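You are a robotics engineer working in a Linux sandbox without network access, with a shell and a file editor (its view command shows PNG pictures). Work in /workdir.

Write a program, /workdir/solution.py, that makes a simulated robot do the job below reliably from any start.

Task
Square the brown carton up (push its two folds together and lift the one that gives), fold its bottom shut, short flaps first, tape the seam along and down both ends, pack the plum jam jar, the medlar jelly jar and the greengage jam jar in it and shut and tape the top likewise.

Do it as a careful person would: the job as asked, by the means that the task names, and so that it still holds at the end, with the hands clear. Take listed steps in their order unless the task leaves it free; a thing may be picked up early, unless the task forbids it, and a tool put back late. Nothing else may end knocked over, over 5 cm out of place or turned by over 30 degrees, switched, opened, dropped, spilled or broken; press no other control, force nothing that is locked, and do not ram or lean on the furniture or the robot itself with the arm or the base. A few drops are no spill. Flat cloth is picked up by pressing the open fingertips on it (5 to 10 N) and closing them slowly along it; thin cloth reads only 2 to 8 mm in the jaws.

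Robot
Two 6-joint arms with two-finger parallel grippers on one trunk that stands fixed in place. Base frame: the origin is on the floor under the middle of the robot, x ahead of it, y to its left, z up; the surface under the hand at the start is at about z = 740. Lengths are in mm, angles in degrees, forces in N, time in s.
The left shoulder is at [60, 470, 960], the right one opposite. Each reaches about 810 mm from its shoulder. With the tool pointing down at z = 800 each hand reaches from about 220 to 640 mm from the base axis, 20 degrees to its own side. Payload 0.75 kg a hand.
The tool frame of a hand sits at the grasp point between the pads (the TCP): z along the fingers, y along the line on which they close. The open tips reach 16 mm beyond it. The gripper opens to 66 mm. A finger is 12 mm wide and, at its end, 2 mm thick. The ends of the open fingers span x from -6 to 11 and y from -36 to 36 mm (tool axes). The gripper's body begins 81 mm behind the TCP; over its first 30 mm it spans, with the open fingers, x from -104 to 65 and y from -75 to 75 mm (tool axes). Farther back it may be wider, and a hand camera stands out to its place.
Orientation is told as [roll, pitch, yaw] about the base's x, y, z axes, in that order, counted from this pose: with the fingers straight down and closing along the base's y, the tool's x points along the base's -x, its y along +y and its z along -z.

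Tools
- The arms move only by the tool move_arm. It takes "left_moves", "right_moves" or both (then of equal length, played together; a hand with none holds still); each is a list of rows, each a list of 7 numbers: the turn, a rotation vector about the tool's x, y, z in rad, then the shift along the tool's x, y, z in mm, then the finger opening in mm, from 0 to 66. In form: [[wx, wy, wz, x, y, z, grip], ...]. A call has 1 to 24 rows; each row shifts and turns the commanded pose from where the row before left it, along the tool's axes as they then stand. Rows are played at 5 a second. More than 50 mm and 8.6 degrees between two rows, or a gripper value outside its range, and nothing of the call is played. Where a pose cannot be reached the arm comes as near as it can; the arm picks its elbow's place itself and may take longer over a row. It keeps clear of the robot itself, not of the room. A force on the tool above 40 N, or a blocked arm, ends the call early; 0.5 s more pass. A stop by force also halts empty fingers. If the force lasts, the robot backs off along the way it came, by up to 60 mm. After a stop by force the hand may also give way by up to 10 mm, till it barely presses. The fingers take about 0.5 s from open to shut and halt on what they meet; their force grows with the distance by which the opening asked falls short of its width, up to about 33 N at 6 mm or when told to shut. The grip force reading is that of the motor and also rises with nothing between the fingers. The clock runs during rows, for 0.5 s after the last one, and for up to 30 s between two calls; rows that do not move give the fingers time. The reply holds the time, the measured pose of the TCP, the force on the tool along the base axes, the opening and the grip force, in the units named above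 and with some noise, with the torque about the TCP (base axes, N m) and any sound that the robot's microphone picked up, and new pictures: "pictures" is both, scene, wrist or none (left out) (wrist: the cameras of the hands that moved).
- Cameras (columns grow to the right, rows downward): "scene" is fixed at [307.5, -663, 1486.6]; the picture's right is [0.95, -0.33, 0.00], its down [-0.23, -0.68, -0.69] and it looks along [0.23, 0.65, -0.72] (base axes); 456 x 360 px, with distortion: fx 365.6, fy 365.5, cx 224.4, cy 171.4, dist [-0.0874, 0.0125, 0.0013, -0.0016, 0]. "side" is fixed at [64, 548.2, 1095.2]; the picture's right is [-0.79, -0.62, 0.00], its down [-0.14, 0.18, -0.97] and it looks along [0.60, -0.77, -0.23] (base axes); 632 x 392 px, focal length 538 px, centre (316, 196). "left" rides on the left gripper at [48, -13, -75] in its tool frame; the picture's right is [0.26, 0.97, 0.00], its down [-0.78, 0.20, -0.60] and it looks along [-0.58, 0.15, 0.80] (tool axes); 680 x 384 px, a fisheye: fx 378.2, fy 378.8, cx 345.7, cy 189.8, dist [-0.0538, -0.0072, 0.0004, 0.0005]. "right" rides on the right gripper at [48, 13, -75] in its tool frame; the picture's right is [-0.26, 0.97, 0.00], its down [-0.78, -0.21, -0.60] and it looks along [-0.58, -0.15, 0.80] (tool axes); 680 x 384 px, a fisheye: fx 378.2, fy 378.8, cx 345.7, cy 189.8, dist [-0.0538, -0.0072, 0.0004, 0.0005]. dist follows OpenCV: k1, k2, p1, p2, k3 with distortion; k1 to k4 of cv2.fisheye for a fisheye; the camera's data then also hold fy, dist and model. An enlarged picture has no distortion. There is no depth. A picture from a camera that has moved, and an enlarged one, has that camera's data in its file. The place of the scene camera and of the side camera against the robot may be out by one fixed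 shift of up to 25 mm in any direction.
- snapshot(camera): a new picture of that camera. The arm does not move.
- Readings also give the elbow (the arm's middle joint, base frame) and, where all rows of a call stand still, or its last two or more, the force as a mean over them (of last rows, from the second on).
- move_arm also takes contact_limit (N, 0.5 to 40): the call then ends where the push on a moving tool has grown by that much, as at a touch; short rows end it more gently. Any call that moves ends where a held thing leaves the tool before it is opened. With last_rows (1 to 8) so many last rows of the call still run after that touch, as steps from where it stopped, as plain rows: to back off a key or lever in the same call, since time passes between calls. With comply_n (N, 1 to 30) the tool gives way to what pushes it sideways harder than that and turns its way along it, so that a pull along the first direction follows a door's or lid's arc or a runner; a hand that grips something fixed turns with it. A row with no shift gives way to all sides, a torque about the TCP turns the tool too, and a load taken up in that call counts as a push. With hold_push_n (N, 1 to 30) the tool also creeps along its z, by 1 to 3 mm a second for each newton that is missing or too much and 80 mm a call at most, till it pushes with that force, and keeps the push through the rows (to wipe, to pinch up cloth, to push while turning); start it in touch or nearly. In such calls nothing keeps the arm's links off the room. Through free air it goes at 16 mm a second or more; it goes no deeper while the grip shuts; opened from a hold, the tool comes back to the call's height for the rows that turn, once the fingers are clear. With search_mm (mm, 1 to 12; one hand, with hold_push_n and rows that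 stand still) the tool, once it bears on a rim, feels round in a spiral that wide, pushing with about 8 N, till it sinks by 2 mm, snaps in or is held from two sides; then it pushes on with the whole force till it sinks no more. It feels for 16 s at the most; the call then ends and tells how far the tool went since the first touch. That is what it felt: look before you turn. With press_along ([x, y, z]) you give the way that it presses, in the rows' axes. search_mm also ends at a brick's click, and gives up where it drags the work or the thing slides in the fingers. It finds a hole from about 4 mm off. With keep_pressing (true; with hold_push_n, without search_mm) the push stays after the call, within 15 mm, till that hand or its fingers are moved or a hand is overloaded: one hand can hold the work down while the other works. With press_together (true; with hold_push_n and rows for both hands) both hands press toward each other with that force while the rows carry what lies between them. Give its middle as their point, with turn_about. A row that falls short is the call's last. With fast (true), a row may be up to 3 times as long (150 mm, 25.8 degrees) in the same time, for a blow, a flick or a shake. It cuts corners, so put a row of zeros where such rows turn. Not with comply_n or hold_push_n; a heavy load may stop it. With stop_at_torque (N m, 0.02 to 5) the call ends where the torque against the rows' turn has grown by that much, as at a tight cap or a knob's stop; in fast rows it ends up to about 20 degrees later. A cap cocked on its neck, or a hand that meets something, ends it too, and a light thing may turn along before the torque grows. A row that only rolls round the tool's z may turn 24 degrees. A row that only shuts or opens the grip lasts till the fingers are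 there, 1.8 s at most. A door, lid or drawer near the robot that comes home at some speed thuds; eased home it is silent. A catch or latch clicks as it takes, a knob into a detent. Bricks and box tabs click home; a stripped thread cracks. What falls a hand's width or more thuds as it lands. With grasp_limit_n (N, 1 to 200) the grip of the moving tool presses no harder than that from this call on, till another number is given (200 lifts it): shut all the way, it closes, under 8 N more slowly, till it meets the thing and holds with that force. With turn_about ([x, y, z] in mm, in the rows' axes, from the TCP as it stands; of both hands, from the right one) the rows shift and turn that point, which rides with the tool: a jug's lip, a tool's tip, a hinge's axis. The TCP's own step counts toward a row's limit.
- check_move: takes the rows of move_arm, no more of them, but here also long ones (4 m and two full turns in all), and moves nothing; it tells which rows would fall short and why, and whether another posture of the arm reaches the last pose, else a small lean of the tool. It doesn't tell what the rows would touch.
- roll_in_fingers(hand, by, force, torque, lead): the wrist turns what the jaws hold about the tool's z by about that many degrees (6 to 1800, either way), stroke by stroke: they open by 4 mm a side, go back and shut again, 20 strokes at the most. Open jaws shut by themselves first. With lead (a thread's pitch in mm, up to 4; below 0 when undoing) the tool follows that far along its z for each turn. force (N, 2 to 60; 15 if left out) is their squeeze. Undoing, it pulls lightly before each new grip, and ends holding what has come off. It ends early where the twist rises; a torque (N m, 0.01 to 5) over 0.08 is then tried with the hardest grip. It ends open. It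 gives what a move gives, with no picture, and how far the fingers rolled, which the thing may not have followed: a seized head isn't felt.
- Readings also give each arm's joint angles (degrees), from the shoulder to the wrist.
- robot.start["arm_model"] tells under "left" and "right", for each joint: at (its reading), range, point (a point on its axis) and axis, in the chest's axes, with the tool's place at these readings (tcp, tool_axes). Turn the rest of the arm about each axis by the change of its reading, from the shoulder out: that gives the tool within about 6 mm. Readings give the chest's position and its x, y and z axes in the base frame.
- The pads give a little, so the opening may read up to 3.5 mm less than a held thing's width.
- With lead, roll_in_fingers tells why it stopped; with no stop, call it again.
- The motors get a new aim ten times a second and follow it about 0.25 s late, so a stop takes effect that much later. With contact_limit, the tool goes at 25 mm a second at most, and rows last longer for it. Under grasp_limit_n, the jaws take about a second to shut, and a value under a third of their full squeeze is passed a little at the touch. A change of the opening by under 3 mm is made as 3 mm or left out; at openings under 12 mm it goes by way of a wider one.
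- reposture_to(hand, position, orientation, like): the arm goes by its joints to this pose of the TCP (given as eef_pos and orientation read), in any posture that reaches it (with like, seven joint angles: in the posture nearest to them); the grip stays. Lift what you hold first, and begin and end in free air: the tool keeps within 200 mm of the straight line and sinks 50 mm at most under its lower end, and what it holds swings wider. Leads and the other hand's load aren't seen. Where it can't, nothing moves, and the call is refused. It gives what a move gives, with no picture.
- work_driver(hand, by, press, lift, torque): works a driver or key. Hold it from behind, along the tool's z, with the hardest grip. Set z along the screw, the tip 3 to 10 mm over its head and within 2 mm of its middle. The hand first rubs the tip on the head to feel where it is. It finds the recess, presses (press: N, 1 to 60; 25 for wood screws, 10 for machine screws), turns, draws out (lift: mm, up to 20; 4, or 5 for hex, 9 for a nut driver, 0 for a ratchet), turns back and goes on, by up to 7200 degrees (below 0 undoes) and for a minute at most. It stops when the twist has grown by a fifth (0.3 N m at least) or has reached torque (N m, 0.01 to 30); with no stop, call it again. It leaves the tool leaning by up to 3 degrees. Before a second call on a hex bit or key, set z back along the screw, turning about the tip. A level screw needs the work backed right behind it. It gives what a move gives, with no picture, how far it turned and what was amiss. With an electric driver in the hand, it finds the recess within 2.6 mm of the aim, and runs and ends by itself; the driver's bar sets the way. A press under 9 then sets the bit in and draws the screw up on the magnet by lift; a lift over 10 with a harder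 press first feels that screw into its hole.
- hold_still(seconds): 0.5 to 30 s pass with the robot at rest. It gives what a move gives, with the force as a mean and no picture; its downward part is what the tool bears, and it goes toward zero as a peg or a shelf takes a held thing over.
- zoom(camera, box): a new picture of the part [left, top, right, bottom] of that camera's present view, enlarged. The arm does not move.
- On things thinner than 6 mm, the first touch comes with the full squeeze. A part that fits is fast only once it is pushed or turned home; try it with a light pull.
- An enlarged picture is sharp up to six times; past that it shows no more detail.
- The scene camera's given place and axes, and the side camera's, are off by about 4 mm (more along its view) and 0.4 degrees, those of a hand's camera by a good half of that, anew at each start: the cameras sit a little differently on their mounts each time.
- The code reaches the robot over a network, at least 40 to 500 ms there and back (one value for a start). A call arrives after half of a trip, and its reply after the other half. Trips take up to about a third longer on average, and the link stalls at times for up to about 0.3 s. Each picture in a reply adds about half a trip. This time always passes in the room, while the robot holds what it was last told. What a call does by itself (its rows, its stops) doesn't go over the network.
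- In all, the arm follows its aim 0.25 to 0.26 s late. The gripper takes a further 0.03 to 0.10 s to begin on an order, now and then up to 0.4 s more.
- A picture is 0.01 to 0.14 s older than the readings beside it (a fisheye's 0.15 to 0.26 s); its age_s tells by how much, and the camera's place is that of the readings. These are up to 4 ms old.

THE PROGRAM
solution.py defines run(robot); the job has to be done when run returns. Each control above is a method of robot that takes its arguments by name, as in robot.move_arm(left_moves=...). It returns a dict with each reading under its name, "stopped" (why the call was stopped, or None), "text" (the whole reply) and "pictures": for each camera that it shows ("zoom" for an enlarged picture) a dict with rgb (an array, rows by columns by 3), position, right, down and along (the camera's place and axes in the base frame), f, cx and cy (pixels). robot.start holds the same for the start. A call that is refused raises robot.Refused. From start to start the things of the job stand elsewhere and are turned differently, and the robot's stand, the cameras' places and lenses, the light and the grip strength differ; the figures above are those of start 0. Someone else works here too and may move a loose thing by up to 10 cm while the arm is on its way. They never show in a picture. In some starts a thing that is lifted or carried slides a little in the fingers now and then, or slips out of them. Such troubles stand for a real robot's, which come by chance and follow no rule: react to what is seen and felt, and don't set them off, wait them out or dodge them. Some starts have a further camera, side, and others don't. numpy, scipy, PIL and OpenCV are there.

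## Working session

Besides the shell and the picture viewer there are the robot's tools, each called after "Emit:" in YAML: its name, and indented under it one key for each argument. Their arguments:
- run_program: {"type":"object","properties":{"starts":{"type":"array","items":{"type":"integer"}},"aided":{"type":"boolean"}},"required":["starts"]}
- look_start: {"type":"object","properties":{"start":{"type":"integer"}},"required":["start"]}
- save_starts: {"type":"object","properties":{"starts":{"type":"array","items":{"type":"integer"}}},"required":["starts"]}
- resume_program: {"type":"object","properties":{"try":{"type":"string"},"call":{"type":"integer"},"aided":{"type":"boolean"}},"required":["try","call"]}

Start 0 reads:
time_s: 0.0
left_eef_pos: [269.8, 103.1, 1065.2]
left_orientation: [0.8, 0.5, -0.2]
left_ft_force: [-0.5, 0.7, -0.2]
left_wrist_torque: [0.02, 0.04, 0.04]
left_gripper_width: 65.9
left_grip_force: 0.1
left_joint angles: [60.2, 13.4, 0.0, 71.4, 0.0, 96.2, 60.0]
left_elbow: [123.0, 358.9, 1238.0]
right_eef_pos: [319.3, -148.7, 1025.0]
right_orientation: [-0.6, 0.7, 0.3]
right_ft_force: [0.4, 0.2, 0.2]
right_wrist_torque: [0.01, -0.01, 0.0]
right_gripper_width: 65.9
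right_grip_force: 0.0
right_joint angles: [51.0, 11.2, 0.0, 82.3, 0.2, 87.4, 50.7]
right_elbow: [133.0, -378.8, 1243.0]
chest position: [0.2, -0.1, 960.0]
chest axes: [[1.0, 0.0, 0.0], [0.0, 1.0, 0.0], [0.0, 0.0, 1.0]]
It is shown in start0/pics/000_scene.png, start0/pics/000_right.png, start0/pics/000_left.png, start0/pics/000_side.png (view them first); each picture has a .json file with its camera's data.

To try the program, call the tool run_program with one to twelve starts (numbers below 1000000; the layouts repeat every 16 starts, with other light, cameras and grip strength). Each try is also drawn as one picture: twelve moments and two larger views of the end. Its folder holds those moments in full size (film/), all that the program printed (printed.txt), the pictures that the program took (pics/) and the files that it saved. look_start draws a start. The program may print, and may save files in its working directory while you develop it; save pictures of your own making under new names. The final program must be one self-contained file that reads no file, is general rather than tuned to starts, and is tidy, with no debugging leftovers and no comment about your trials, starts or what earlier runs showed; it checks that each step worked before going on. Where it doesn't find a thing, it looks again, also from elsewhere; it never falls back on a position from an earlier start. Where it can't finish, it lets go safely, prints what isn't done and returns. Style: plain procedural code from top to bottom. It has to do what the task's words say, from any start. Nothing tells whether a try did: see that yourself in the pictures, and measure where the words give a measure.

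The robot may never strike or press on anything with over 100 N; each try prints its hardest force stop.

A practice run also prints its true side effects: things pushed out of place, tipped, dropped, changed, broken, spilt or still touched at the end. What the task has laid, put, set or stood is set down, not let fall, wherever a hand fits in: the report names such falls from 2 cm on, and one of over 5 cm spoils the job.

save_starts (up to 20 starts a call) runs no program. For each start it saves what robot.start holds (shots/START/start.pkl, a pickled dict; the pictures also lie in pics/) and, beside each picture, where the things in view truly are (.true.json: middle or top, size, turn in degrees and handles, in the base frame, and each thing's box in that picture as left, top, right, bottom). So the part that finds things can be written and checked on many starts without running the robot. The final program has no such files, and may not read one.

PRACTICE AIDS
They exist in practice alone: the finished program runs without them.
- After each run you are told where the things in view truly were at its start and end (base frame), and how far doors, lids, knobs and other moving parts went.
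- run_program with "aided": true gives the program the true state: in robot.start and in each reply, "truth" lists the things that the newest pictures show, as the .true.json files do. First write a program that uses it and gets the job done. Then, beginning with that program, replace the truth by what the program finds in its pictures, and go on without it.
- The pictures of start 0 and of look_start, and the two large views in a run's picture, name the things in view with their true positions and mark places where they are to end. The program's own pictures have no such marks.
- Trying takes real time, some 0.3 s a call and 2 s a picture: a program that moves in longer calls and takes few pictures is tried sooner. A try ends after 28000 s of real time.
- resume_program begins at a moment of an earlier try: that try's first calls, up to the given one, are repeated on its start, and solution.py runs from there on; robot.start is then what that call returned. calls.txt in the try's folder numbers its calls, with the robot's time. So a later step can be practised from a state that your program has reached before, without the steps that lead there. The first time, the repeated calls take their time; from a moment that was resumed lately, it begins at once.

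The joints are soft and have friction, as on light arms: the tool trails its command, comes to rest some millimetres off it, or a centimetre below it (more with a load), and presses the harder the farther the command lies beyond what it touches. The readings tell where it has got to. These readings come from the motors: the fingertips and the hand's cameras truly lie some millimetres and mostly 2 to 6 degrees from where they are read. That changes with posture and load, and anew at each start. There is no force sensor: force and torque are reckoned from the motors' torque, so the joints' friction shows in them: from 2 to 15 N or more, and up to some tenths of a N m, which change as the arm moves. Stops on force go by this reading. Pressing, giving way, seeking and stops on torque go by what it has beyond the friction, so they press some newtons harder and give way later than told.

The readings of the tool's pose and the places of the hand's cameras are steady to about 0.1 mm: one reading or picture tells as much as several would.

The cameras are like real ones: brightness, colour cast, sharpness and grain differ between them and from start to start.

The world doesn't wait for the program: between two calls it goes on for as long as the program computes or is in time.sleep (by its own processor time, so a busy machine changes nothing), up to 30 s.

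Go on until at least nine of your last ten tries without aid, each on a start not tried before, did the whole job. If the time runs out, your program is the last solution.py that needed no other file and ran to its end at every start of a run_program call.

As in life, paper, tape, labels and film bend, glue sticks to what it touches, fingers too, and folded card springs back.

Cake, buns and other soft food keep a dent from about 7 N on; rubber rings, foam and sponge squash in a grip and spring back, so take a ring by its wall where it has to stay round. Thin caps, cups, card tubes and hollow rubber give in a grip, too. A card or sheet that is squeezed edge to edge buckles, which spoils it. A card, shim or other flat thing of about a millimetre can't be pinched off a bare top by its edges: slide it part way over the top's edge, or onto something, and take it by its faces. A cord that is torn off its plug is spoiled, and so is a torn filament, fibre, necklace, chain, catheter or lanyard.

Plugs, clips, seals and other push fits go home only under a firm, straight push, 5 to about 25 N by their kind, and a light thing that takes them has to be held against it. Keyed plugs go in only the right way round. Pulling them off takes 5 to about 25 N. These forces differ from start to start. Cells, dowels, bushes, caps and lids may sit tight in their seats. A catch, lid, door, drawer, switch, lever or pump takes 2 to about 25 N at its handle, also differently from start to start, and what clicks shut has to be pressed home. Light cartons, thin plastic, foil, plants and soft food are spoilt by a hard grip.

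```bash
cd /workdir; ls -laR . | head -50; cat start0/pics/*.json; nproc; free -g; python3 -V; pip list 2>/dev/null
```

```text
.:
total 16
drwxr-xr-x  4 agent agent 4096 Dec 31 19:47 .
drwxr-xr-x 22 root  root  4096 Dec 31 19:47 ..
drwxr-xr-x  2 agent agent 4096 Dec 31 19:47 pics
drwxr-xr-x  3 agent agent 4096 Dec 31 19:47 start0

./pics:
total 8
drwxr-xr-x 2 agent agent 4096 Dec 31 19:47 .
drwxr-xr-x 4 agent agent 4096 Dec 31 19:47 ..

./start0:
total 12
drwxr-xr-x 3 agent agent 4096 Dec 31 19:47 .
drwxr-xr-x 4 agent agent 4096 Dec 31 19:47 ..
drwxr-xr-x 2 agent agent 4096 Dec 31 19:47 pics

./start0/pics:
total 1312
drwxr-xr-x 2 agent agent   4096 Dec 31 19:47 .
drwxr-xr-x 3 agent agent   4096 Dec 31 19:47 ..
-rw-r--r-- 1 agent agent    272 Jan  1  1970 000_left.json
-rw-r--r-- 1 agent agent 342734 Jan  1  1970 000_left.png
-rw-r--r-- 1 agent agent    275 Jan  1  1970 000_right.json
-rw-r--r-- 1 agent agent 317396 Jan  1  1970 000_right.png
-rw-r--r-- 1 agent agent    274 Jan  1  1970 000_scene.json
-rw-r--r-- 1 agent agent 268641 Jan  1  1970 000_scene.png
-rw-r--r-- 1 agent agent    196 Jan  1  1970 000_side.json
-rw-r--r-- 1 agent agent 381892 Jan  1  1970 000_side.png
{"position": [223.2, 89.4, 1140.8], "right": [-0.2535, 0.9672, 0.0163], "down": [0.7812, 0.1948, 0.5931], "along": [0.5705, 0.1631, -0.8049], "f": 378.2, "cx": 345.7, "cy": 189.8, "fy": 378.8, "dist": [-0.0538, -0.0072, 0.0004, 0.0005], "model": "fisheye", "age_s": 0.232}{"position": [272.0, -136.3, 1099.9], "right": [0.2502, 0.9681, -0.0128], "down": [0.784, -0.1948, 0.5893], "along": [0.5681, -0.1574, -0.8078], "f": 378.2, "cx": 345.7, "cy": 189.8, "fy": 378.8, "dist": [-0.0538, -0.0072, 0.0004, 0.0005], "model": "fisheye", "age_s": 0.262}{"position": [307.5, -663.0, 1486.6], "right": [0.9455, -0.3255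, 0.0], "down": [-0.235, -0.6826, -0.692], "along": [0.2253, 0.6543, -0.7219], "f": 365.6, "cx": 224.4, "cy": 171.4, "fy": 365.5, "dist": [-0.0874, 0.0125, 0.0013, -0.0016, 0], "model": "radial", "age_s": 0.035}{"position": [64.0, 548.2, 1095.2], "right": [-0.7873, -0.6166, 0.0], "down": [-0.1416, 0.1808, -0.9733], "along": [0.6001, -0.7663, -0.2296], "f": 538.5, "cx": 316.0, "cy": 196.0, "age_s": 0.035}2
               total        used        free      shared  buff/cache   available
Mem:               3           0           3           0           0           3
Swap:              0           0           0
Python 3.13.15
```

View /workdir/start0/pics/000_scene.png

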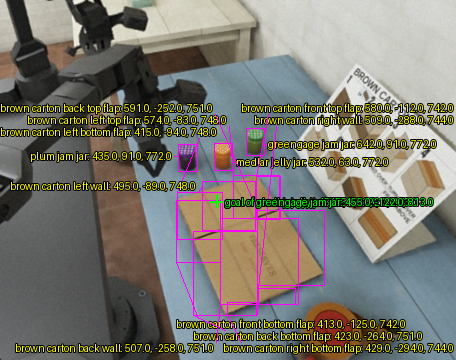

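View /workdir/start0/pics/000_side.png

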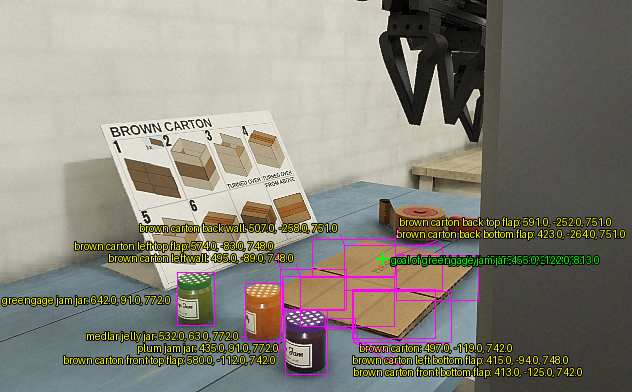

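View /workdir/start0/pics/000_left.png

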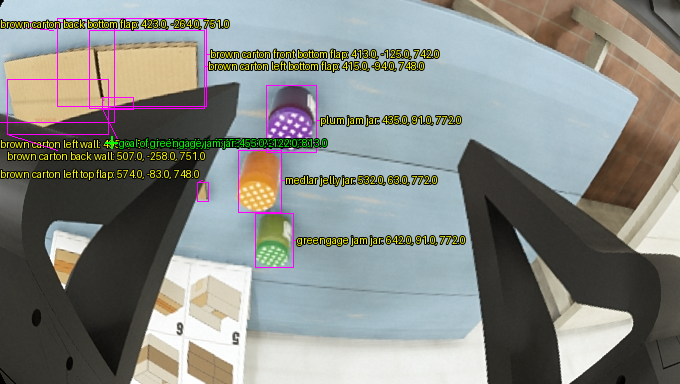

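View /workdir/start0/pics/000_right.png

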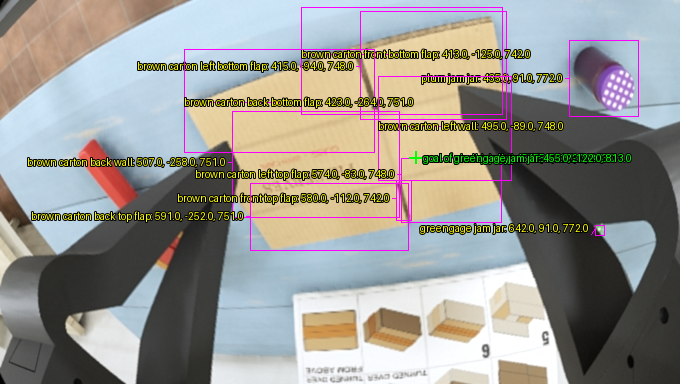

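Emit:
save_starts:
  starts: [0,1,2,3,4,5,6,7,8,9,10,11,12,13,14,15]

```text
shots/0: start.pkl, pics/000_scene.true.json, pics/000_right.true.json, pics/000_left.true.json, pics/000_side.true.json
shots/1: start.pkl, pics/000_scene.true.json, pics/000_right.true.json, pics/000_left.true.json, pics/000_side.true.json
shots/2: start.pkl, pics/000_scene.true.json, pics/000_right.true.json, pics/000_left.true.json, pics/000_side.true.json
shots/3: start.pkl, pics/000_scene.true.json, pics/000_right.true.json, pics/000_left.true.json, pics/000_side.true.json
shots/4: start.pkl, pics/000_scene.true.json, pics/000_right.true.json, pics/000_left.true.json, pics/000_side.true.json
shots/5: start.pkl, pics/000_scene.true.json, pics/000_right.true.json, pics/000_left.true.json, pics/000_side.true.json
shots/6: start.pkl, pics/000_scene.true.json, pics/000_right.true.json, pics/000_left.true.json, pics/000_side.true.json
shots/7: start.pkl, pics/000_scene.true.json, pics/000_right.true.json, pics/000_left.true.json, pics/000_side.true.json
shots/8: start.pkl, pics/000_scene.true.json, pics/000_right.true.json, pics/000_left.true.json, pics/000_side.true.json
shots/9: start.pkl, pics/000_scene.true.json, pics/000_right.true.json, pics/000_left.true.json, pics/000_side.true.json
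shots/10: start.pkl, pics/000_scene.true.json, pics/000_right.true.json, pics/000_left.true.json, pics/000_side.true.json
shots/11: start.pkl, pics/000_scene.true.json, pics/000_right.true.json, pics/000_left.true.json, pics/000_side.true.json
shots/12: start.pkl, pics/000_scene.true.json, pics/000_right.true.json, pics/000_left.true.json, pics/000_side.true.json
shots/13: start.pkl, pics/000_scene.true.json, pics/000_right.true.json, pics/000_left.true.json, pics/000_side.true.json
shots/14: start.pkl, pics/000_scene.true.json, pics/000_right.true.json, pics/000_left.true.json, pics/000_side.true.json
shots/15: start.pkl, pics/000_scene.true.json, pics/000_right.true.json, pics/000_left.true.json, pics/000_side.true.json
```

```bash
cd /workdir; ls shots/0 shots/0/pics; python3 -c "
import pickle,json
d=pickle.load(open('shots/0/start.pkl','rb'))
for k,v in d.items():
    if k=='pictures':
        for c,p in v.items(): print(c,{a:(b.shape if a=='rgb' else b) for a,b in p.items()})
    else: print(k,v)
"; for f in shots/0/pics/*.true.json; do echo $f; cat $f; echo; done; python3 -c "import numpy,scipy,cv2,PIL;print(numpy.__version__,scipy.__version__,cv2.__version__,PIL.__version__)"; python3 -c "import mujoco"; python3 -c "import matplotlib"; python3 -c "import torch"; which gcc g++
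```

```text
shots/0:
pics
start.pkl

shots/0/pics:
000_left.json
000_left.png
000_left.true.json
000_right.json
000_right.png
000_right.true.json
000_scene.json
000_scene.png
000_scene.true.json
000_side.json
000_side.png
000_side.true.json
stopped None
text time_s: 0.0
left_eef_pos: [269.8, 103.1, 1065.2]
left_orientation: [0.8, 0.5, -0.2]
left_ft_force: [-0.5, 0.7, -0.2]
left_wrist_torque: [0.02, 0.04, 0.04]
left_gripper_width: 65.9
left_grip_force: 0.1
left_joint angles: [60.2, 13.4, 0.0, 71.4, 0.0, 96.2, 60.0]
left_elbow: [123.0, 358.9, 1238.0]
right_eef_pos: [319.3, -148.7, 1025.0]
right_orientation: [-0.6, 0.7, 0.3]
right_ft_force: [0.4, 0.2, 0.2]
right_wrist_torque: [0.01, -0.01, 0.0]
right_gripper_width: 65.9
right_grip_force: 0.0
right_joint angles: [51.0, 11.2, 0.0, 82.3, 0.2, 87.4, 50.7]
right_elbow: [133.0, -378.8, 1243.0]
chest position: [0.2, -0.1, 960.0]
chest axes: [[1.0, 0.0, 0.0], [0.0, 1.0, 0.0], [0.0, 0.0, 1.0]]
time_s 0.0
left_eef_pos [269.8, 103.1, 1065.2]
left_orientation [0.8, 0.5, -0.2]
left_ft_force [-0.5, 0.7, -0.2]
left_wrist_torque [0.02, 0.04, 0.04]
left_gripper_width 65.9
left_grip_force 0.1
left_joint angles [60.2, 13.4, 0.0, 71.4, 0.0, 96.2, 60.0]
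left_elbow [123.0, 358.9, 1238.0]
right_eef_pos [319.3, -148.7, 1025.0]
right_orientation [-0.6, 0.7, 0.3]
right_ft_force [0.4, 0.2, 0.2]
right_wrist_torque [0.01, -0.01, 0.0]
right_gripper_width 65.9
right_grip_force 0.0
right_joint angles [51.0, 11.2, 0.0, 82.3, 0.2, 87.4, 50.7]
right_elbow [133.0, -378.8, 1243.0]
chest position [0.2, -0.1, 960.0]
chest axes [[1.0, 0.0, 0.0], [0.0, 1.0, 0.0], [0.0, 0.0, 1.0]]
scene {'position': array([ 307.5, -663. , 1486.6]), 'right': array([ 0.9455, -0.3255,  0.    ]), 'down': array([-0.235 , -0.6826, -0.692 ]), 'along': array([ 0.2253,  0.6543, -0.7219]), 'f': 365.6, 'cx': 224.4, 'cy': 171.4, 'fy': 365.5, 'dist': array([-0.0874,  0.0125,  0.0013, -0.0016,  0.    ]), 'model': 'radial', 'age_s': 0.035, 'rgb': (360, 456, 3)}
right {'position': array([ 272. , -136.3, 1099.9]), 'right': array([ 0.2502,  0.9681, -0.0128]), 'down': array([ 0.784 , -0.1948,  0.5893]), 'along': array([ 0.5681, -0.1574, -0.8078]), 'f': 378.2, 'cx': 345.7, 'cy': 189.8, 'fy': 378.8, 'dist': array([-0.0538, -0.0072,  0.0004,  0.0005]), 'model': 'fisheye', 'age_s': 0.262, 'rgb': (384, 680, 3)}
left {'position': array([ 223.2,   89.4, 1140.8]), 'right': array([-0.2535,  0.9672,  0.0163]), 'down': array([0.7812, 0.1948, 0.5931]), 'along': array([ 0.5705,  0.1631, -0.8049]), 'f': 378.2, 'cx': 345.7, 'cy': 189.8, 'fy': 378.8, 'dist': array([-0.0538, -0.0072,  0.0004,  0.0005]), 'model': 'fisheye', 'age_s': 0.232, 'rgb': (384, 680, 3)}
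side {'position': array([  64. ,  548.2, 1095.2]), 'right': array([-0.7873, -0.6166,  0.    ]), 'down': array([-0.1416,  0.1808, -0.9733]), 'along': array([ 0.6001, -0.7663, -0.2296]), 'f': 538.5, 'cx': 316.0, 'cy': 196.0, 'age_s': 0.035, 'rgb': (392, 632, 3)}
arm_model {'left': {'at': [60.21, 13.38, 0.01, 71.45, 0.01, 96.16, 59.97], 'range': [[-175.0, 175.0], [-104.0, 70.0], [0.0, 0.0], [2.0, 178.0], [-175.0, 175.0], [-105.0, 126.0], [-175.0, 175.0]], 'point': [[60.0, 470.0, -48.0], [60.0, 470.0, 0.0], [60.0, 470.0, 0.0], [123.3, 359.5, 278.1], [222.2, 186.6, 296.1], [271.7, 100.2, 305.2], [270.8, 101.7, 200.4]], 'axis': [[0.0, 0.0, -1.0], [0.8679, 0.4968, 0.0], [0.0, 0.0, 0.0], [0.8679, 0.4968, 0.0], [-0.4947, 0.8643, -0.0902], [0.8679, 0.4967, -0.0003], [0.0087, -0.0148, 0.9999]], 'slides': [False, False, False, False, False, False, False], 'tcp': [270.0, 103.1, 105.4], 'tool_axes': [[-1.0, 0.0035, 0.008], [0.0036, 0.9999, 0.0147], [-0.0079, 0.0148, -0.9999]]}, 'right': {'at': [51.01, 11.15, 0.0, 82.29, 0.2, 87.43, 50.66], 'range': [[-175.0, 175.0], [-104.0, 70.0], [0.0, 0.0], [2.0, 178.0], [-175.0, 175.0], [-105.0, 126.0], [-175.0, 175.0]], 'point': [[60.0, -470.0, -48.1], [60.0, -470.0, 0.0], [60.0, -470.0, 0.0], [133.3, -379.5, 282.8], [258.9, -224.3, 270.8], [321.7, -146.7, 264.8], [320.4, -147.7, 160.1]], 'axis': [[0.0, 0.0, 1.0], [-0.7773, 0.6292, 0.0], [0.0, 0.0, 0.0], [-0.7773, 0.6292, 0.0], [0.6281, 0.7758, -0.0601], [-0.7771, 0.6293, 0.0035], [-0.0123, -0.0097, -0.9999]], 'slides': [False, False, False, False, False, False, False], 'tcp': [319.3, -148.7, 65.1], 'tool_axes': [[-0.9999, -0.0051, 0.0116], [-0.0052, 0.9999, -0.0097], [-0.0115, -0.0097, -0.9999]]}}
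shots/0/pics/000_left.true.json
{"time_s": 0.0, "things": [{"name": "brown carton", "centre": [497.0, -119.0, 742.0], "size": [200.0, 96.0, 4.0], "yaw": -86.0, "tilt": 0, "foot_top_z": [740.0, 743.0]}, {"name": "plum jam jar", "centre": [435.0, 91.0, 772.0], "size": [51.0, 51.0, 64.0], "yaw": 158.0, "tilt": 0, "foot_top_z": [740.0, 804.0], "box": [266, 85, 316, 152]}, {"name": "brown carton inside", "top": [455.0, -122.0, 813.0], "size": [188.0, 128.0], "yaw": -86.0}, {"name": "medlar jelly jar", "centre": [532.0, 63.0, 772.0], "size": [51.0, 51.0, 64.0], "yaw": 121.0, "tilt": 0, "foot_top_z": [740.0, 804.0], "box": [238, 150, 281, 212]}, {"name": "greengage jam jar", "centre": [642.0, 91.0, 772.0], "size": [51.0, 51.0, 64.0], "yaw": 161.0, "tilt": 0, "foot_top_z": [740.0, 804.0], "box": [255, 213, 293, 267]}, {"name": "brown carton left bottom flap", "centre": [415.0, -94.0, 748.0], "handles": [[389.0, -119.0, 749.0]], "moves": "turns", "axis": [0.07, -1.0, 0.03], "pivot": [450.0, -92.0, 748.0], "now": 0.0, "shut_open": [90.0, 0.0], "box": [89, 30, 204, 108]}, {"name": "brown carton front bottom flap", "centre": [413.0, -125.0, 742.0], "handles": [[384.0, -95.0, 742.0]], "moves": "turns", "axis": [-0.07, 1.0, 0.0], "pivot": [449.0, -122.0, 742.0], "now": 0.0, "shut_open": [90.0, 0.0], "box": [57, 18, 206, 106]}, {"name": "brown carton back bottom flap", "centre": [423.0, -264.0, 751.0], "handles": [[399.0, -299.0, 751.0]], "moves": "turns", "axis": [0.07, -1.0, 0.0], "pivot": [459.0, -262.0, 751.0], "now": 0.0, "shut_open": [90.0, 0.0], "box": [-7, 22, 114, 122]}, {"name": "brown carton left wall", "centre": [495.0, -89.0, 748.0], "moves": "turns", "axis": [-1.0, -0.07, 0.0], "pivot": [500.0, -158.0, 749.0], "now": 2.0, "shut_open": [90.0, 0.0], "box": [102, 97, 133, 109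]}, {"name": "brown carton right bottom flap", "centre": [429.0, -294.0, 744.0], "handles": [[401.0, -274.0, 743.0]], "moves": "turns", "axis": [-0.07, 1.0, -0.03], "pivot": [465.0, -291.0, 744.0], "now": -0.0, "shut_open": [90.0, 0.0]}, {"name": "brown carton back wall", "centre": [507.0, -258.0, 751.0], "moves": "turns", "axis": [-1.0, -0.07, 0.0], "pivot": [514.0, -358.0, 749.0], "now": 178.0, "shut_open": [90.0, 0.0], "box": [7, 79, 108, 134]}, {"name": "brown carton right wall", "centre": [509.0, -288.0, 744.0], "moves": "turns", "axis": [-1.0, -0.07, 0.0], "pivot": [504.0, -218.0, 743.0], "now": 2.0, "shut_open": [90.0, 0.0]}, {"name": "brown carton left top flap", "centre": [574.0, -83.0, 748.0], "handles": [[601.0, -81.0, 748.0]], "moves": "turns", "axis": [-0.07, 1.0, -0.03], "pivot": [539.0, -85.0, 748.0], "now": 0.0, "shut_open": [90.0, 0.0], "box": [197, 182, 208, 201]}, {"name": "brown carton front top flap", "centre": [580.0, -112.0, 742.0], "handles": [[608.0, -110.0, 742.0]], "moves": "turns", "axis": [0.07, -1.0, 0.0], "pivot": [545.0, -115.0, 742.0], "now": 0.0, "shut_open": [90.0, 0.0]}, {"name": "brown carton back top flap", "centre": [591.0, -252.0, 751.0], "handles": [[618.0, -250.0, 751.0]], "moves": "turns", "axis": [-0.07, 1.0, 0.0], "pivot": [555.0, -255.0, 751.0], "now": 0.0, "shut_open": [90.0, 0.0]}]}
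shots/0/pics/000_right.true.json
{"time_s": 0.0, "things": [{"name": "brown carton", "centre": [497.0, -119.0, 742.0], "size": [200.0, 96.0, 4.0], "yaw": -86.0, "tilt": 0, "foot_top_z": [740.0, 743.0]}, {"name": "plum jam jar", "centre": [435.0, 91.0, 772.0], "size": [51.0, 51.0, 64.0], "yaw": 158.0, "tilt": 0, "foot_top_z": [740.0, 804.0], "box": [569, 40, 638, 116]}, {"name": "brown carton inside", "top": [455.0, -122.0, 813.0], "size": [188.0, 128.0], "yaw": -86.0}, {"name": "medlar jelly jar", "centre": [532.0, 63.0, 772.0], "size": [51.0, 51.0, 64.0], "yaw": 121.0, "tilt": 0, "foot_top_z": [740.0, 804.0]}, {"name": "greengage jam jar", "centre": [642.0, 91.0, 772.0], "size": [51.0, 51.0, 64.0], "yaw": 161.0, "tilt": 0, "foot_top_z": [740.0, 804.0], "box": [595, 225, 604, 235]}, {"name": "brown carton left bottom flap", "centre": [415.0, -94.0, 748.0], "handles": [[389.0, -119.0, 749.0]], "moves": "turns", "axis": [0.07, -1.0, 0.03], "pivot": [450.0, -92.0, 748.0], "now": 0.0, "shut_open": [90.0, 0.0], "box": [360, 11, 506, 119]}, {"name": "brown carton front bottom flap", "centre": [413.0, -125.0, 742.0], "handles": [[384.0, -95.0, 742.0]], "moves": "turns", "axis": [-0.07, 1.0, 0.0], "pivot": [449.0, -122.0, 742.0], "now": 0.0, "shut_open": [90.0, 0.0], "box": [301, 7, 502, 114]}, {"name": "brown carton back bottom flap", "centre": [423.0, -264.0, 751.0], "handles": [[399.0, -299.0, 751.0]], "moves": "turns", "axis": [0.07, -1.0, 0.0], "pivot": [459.0, -262.0, 751.0], "now": 0.0, "shut_open": [90.0, 0.0], "box": [184, 49, 374, 152]}, {"name": "brown carton left wall", "centre": [495.0, -89.0, 748.0], "moves": "turns", "axis": [-1.0, -0.07, 0.0], "pivot": [500.0, -158.0, 749.0], "now": 2.0, "shut_open": [90.0, 0.0], "box": [378, 76, 511, 180]}, {"name": "brown carton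 right bottom flap", "centre": [429.0, -294.0, 744.0], "handles": [[401.0, -274.0, 743.0]], "moves": "turns", "axis": [-0.07, 1.0, -0.03], "pivot": [465.0, -291.0, 744.0], "now": -0.0, "shut_open": [90.0, 0.0]}, {"name": "brown carton back wall", "centre": [507.0, -258.0, 751.0], "moves": "turns", "axis": [-1.0, -0.07, 0.0], "pivot": [514.0, -358.0, 749.0], "now": 178.0, "shut_open": [90.0, 0.0], "box": [232, 111, 399, 217]}, {"name": "brown carton right wall", "centre": [509.0, -288.0, 744.0], "moves": "turns", "axis": [-1.0, -0.07, 0.0], "pivot": [504.0, -218.0, 743.0], "now": 2.0, "shut_open": [90.0, 0.0]}, {"name": "brown carton left top flap", "centre": [574.0, -83.0, 748.0], "handles": [[601.0, -81.0, 748.0]], "moves": "turns", "axis": [-0.07, 1.0, -0.03], "pivot": [539.0, -85.0, 748.0], "now": 0.0, "shut_open": [90.0, 0.0], "box": [401, 158, 501, 222]}, {"name": "brown carton front top flap", "centre": [580.0, -112.0, 742.0], "handles": [[608.0, -110.0, 742.0]], "moves": "turns", "axis": [0.07, -1.0, 0.0], "pivot": [545.0, -115.0, 742.0], "now": 0.0, "shut_open": [90.0, 0.0], "box": [396, 180, 411, 220]}, {"name": "brown carton back top flap", "centre": [591.0, -252.0, 751.0], "handles": [[618.0, -250.0, 751.0]], "moves": "turns", "axis": [-0.07, 1.0, 0.0], "pivot": [555.0, -255.0, 751.0], "now": 0.0, "shut_open": [90.0, 0.0], "box": [250, 183, 408, 250]}]}
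shots/0/pics/000_scene.true.json
{"time_s": 0.0, "things": [{"name": "brown carton", "centre": [497.0, -119.0, 742.0], "size": [200.0, 96.0, 4.0], "yaw": -86.0, "tilt": 0, "foot_top_z": [740.0, 743.0]}, {"name": "plum jam jar", "centre": [435.0, 91.0, 772.0], "size": [51.0, 51.0, 64.0], "yaw": 158.0, "tilt": 0, "foot_top_z": [740.0, 804.0], "box": [178, 144, 197, 171]}, {"name": "brown carton inside", "top": [455.0, -122.0, 813.0], "size": [188.0, 128.0], "yaw": -86.0}, {"name": "medlar jelly jar", "centre": [532.0, 63.0, 772.0], "size": [51.0, 51.0, 64.0], "yaw": 121.0, "tilt": 0, "foot_top_z": [740.0, 804.0], "box": [214, 143, 232, 170]}, {"name": "greengage jam jar", "centre": [642.0, 91.0, 772.0], "size": [51.0, 51.0, 64.0], "yaw": 161.0, "tilt": 0, "foot_top_z": [740.0, 804.0], "box": [246, 128, 264, 155]}, {"name": "brown carton left bottom flap", "centre": [415.0, -94.0, 748.0], "handles": [[389.0, -119.0, 749.0]], "moves": "turns", "axis": [0.07, -1.0, 0.03], "pivot": [450.0, -92.0, 748.0], "now": 0.0, "shut_open": [90.0, 0.0], "box": [177, 192, 222, 239]}, {"name": "brown carton front bottom flap", "centre": [413.0, -125.0, 742.0], "handles": [[384.0, -95.0, 742.0]], "moves": "turns", "axis": [-0.07, 1.0, 0.0], "pivot": [449.0, -122.0, 742.0], "now": 0.0, "shut_open": [90.0, 0.0], "box": [176, 200, 220, 262]}, {"name": "brown carton back bottom flap", "centre": [423.0, -264.0, 751.0], "handles": [[399.0, -299.0, 751.0]], "moves": "turns", "axis": [0.07, -1.0, 0.0], "pivot": [459.0, -262.0, 751.0], "now": 0.0, "shut_open": [90.0, 0.0], "box": [193, 231, 257, 315]}, {"name": "brown carton left wall", "centre": [495.0, -89.0, 748.0], "moves": "turns", "axis": [-1.0, -0.07, 0.0], "pivot": [500.0, -158.0, 749.0], "now": 2.0, "shut_open": [90.0, 0.0], "box": [202, 181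, 255, 230]}, {"name": "brown carton right bottom flap", "centre": [429.0, -294.0, 744.0], "handles": [[401.0, -274.0, 743.0]], "moves": "turns", "axis": [-0.07, 1.0, -0.03], "pivot": [465.0, -291.0, 744.0], "now": -0.0, "shut_open": [90.0, 0.0], "box": [227, 302, 256, 315]}, {"name": "brown carton back wall", "centre": [507.0, -258.0, 751.0], "moves": "turns", "axis": [-1.0, -0.07, 0.0], "pivot": [514.0, -358.0, 749.0], "now": 178.0, "shut_open": [90.0, 0.0], "box": [220, 218, 298, 304]}, {"name": "brown carton right wall", "centre": [509.0, -288.0, 744.0], "moves": "turns", "axis": [-1.0, -0.07, 0.0], "pivot": [504.0, -218.0, 743.0], "now": 2.0, "shut_open": [90.0, 0.0], "box": [258, 288, 295, 304]}, {"name": "brown carton left top flap", "centre": [574.0, -83.0, 748.0], "handles": [[601.0, -81.0, 748.0]], "moves": "turns", "axis": [-0.07, 1.0, -0.03], "pivot": [539.0, -85.0, 748.0], "now": 0.0, "shut_open": [90.0, 0.0], "box": [233, 175, 279, 218]}, {"name": "brown carton front top flap", "centre": [580.0, -112.0, 742.0], "handles": [[608.0, -110.0, 742.0]], "moves": "turns", "axis": [0.07, -1.0, 0.0], "pivot": [545.0, -115.0, 742.0], "now": 0.0, "shut_open": [90.0, 0.0], "box": [256, 176, 280, 219]}, {"name": "brown carton back top flap", "centre": [591.0, -252.0, 751.0], "handles": [[618.0, -250.0, 751.0]], "moves": "turns", "axis": [-0.07, 1.0, 0.0], "pivot": [555.0, -255.0, 751.0], "now": 0.0, "shut_open": [90.0, 0.0], "box": [257, 210, 324, 285]}]}
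shots/0/pics/000_side.true.json
{"time_s": 0.0, "things": [{"name": "brown carton", "centre": [497.0, -119.0, 742.0], "size": [200.0, 96.0, 4.0], "yaw": -86.0, "tilt": 0, "foot_top_z": [740.0, 743.0], "box": [325, 318, 355, 329]}, {"name": "plum jam jar", "centre": [435.0, 91.0, 772.0], "size": [51.0, 51.0, 64.0], "yaw": 158.0, "tilt": 0, "foot_top_z": [740.0, 804.0], "box": [285, 309, 327, 374]}, {"name": "brown carton inside", "top": [455.0, -122.0, 813.0], "size": [188.0, 128.0], "yaw": -86.0}, {"name": "medlar jelly jar", "centre": [532.0, 63.0, 772.0], "size": [51.0, 51.0, 64.0], "yaw": 121.0, "tilt": 0, "foot_top_z": [740.0, 804.0], "box": [245, 283, 283, 341]}, {"name": "greengage jam jar", "centre": [642.0, 91.0, 772.0], "size": [51.0, 51.0, 64.0], "yaw": 161.0, "tilt": 0, "foot_top_z": [740.0, 804.0], "box": [177, 272, 214, 325]}, {"name": "brown carton left bottom flap", "centre": [415.0, -94.0, 748.0], "handles": [[389.0, -119.0, 749.0]], "moves": "turns", "axis": [0.07, -1.0, 0.03], "pivot": [450.0, -92.0, 748.0], "now": 0.0, "shut_open": [90.0, 0.0], "box": [352, 289, 435, 338]}, {"name": "brown carton front bottom flap", "centre": [413.0, -125.0, 742.0], "handles": [[384.0, -95.0, 742.0]], "moves": "turns", "axis": [-0.07, 1.0, 0.0], "pivot": [449.0, -122.0, 742.0], "now": 0.0, "shut_open": [90.0, 0.0], "box": [353, 291, 451, 342]}, {"name": "brown carton back bottom flap", "centre": [423.0, -264.0, 751.0], "handles": [[399.0, -299.0, 751.0]], "moves": "turns", "axis": [0.07, -1.0, 0.0], "pivot": [459.0, -262.0, 751.0], "now": 0.0, "shut_open": [90.0, 0.0], "box": [396, 255, 478, 300]}, {"name": "brown carton left wall", "centre": [495.0, -89.0, 748.0], "moves": "turns", "axis": [-1.0, -0.07, 0.0], "pivot": [500.0, -158.0, 749.0], "now": 2.0, "shut_open": [90.0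, 0.0], "box": [300, 277, 394, 326]}, {"name": "brown carton right bottom flap", "centre": [429.0, -294.0, 744.0], "handles": [[401.0, -274.0, 743.0]], "moves": "turns", "axis": [-0.07, 1.0, -0.03], "pivot": [465.0, -291.0, 744.0], "now": -0.0, "shut_open": [90.0, 0.0]}, {"name": "brown carton back wall", "centre": [507.0, -258.0, 751.0], "moves": "turns", "axis": [-1.0, -0.07, 0.0], "pivot": [514.0, -358.0, 749.0], "now": 178.0, "shut_open": [90.0, 0.0], "box": [344, 245, 442, 290]}, {"name": "brown carton right wall", "centre": [509.0, -288.0, 744.0], "moves": "turns", "axis": [-1.0, -0.07, 0.0], "pivot": [504.0, -218.0, 743.0], "now": 2.0, "shut_open": [90.0, 0.0]}, {"name": "brown carton left top flap", "centre": [574.0, -83.0, 748.0], "handles": [[601.0, -81.0, 748.0]], "moves": "turns", "axis": [-0.07, 1.0, -0.03], "pivot": [539.0, -85.0, 748.0], "now": 0.0, "shut_open": [90.0, 0.0], "box": [280, 269, 346, 309]}, {"name": "brown carton front top flap", "centre": [580.0, -112.0, 742.0], "handles": [[608.0, -110.0, 742.0]], "moves": "turns", "axis": [0.07, -1.0, 0.0], "pivot": [545.0, -115.0, 742.0], "now": 0.0, "shut_open": [90.0, 0.0], "box": [282, 276, 344, 310]}, {"name": "brown carton back top flap", "centre": [591.0, -252.0, 751.0], "handles": [[618.0, -250.0, 751.0]], "moves": "turns", "axis": [-0.07, 1.0, 0.0], "pivot": [555.0, -255.0, 751.0], "now": 0.0, "shut_open": [90.0, 0.0], "box": [312, 239, 395, 276]}]}
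2.3.5 1.16.1 4.12.0 12.3.0Traceback (most recent call last):
  File "<string>", line 1, in <module>
    import matplotlib
ModuleNotFoundError: No module named 'matplotlib'
Traceback (most recent call last):
  File "<string>", line 1, in <module>
    import torch
ModuleNotFoundError: No module named 'torch'
which: no gcc in (/usr/local/sbin:/usr/local/bin:/usr/sbin:/usr/bin:/sbin:/bin)
which: no g++ in (/usr/local/sbin:/usr/local/bin:/usr/sbin:/usr/bin:/sbin:/bin)
```

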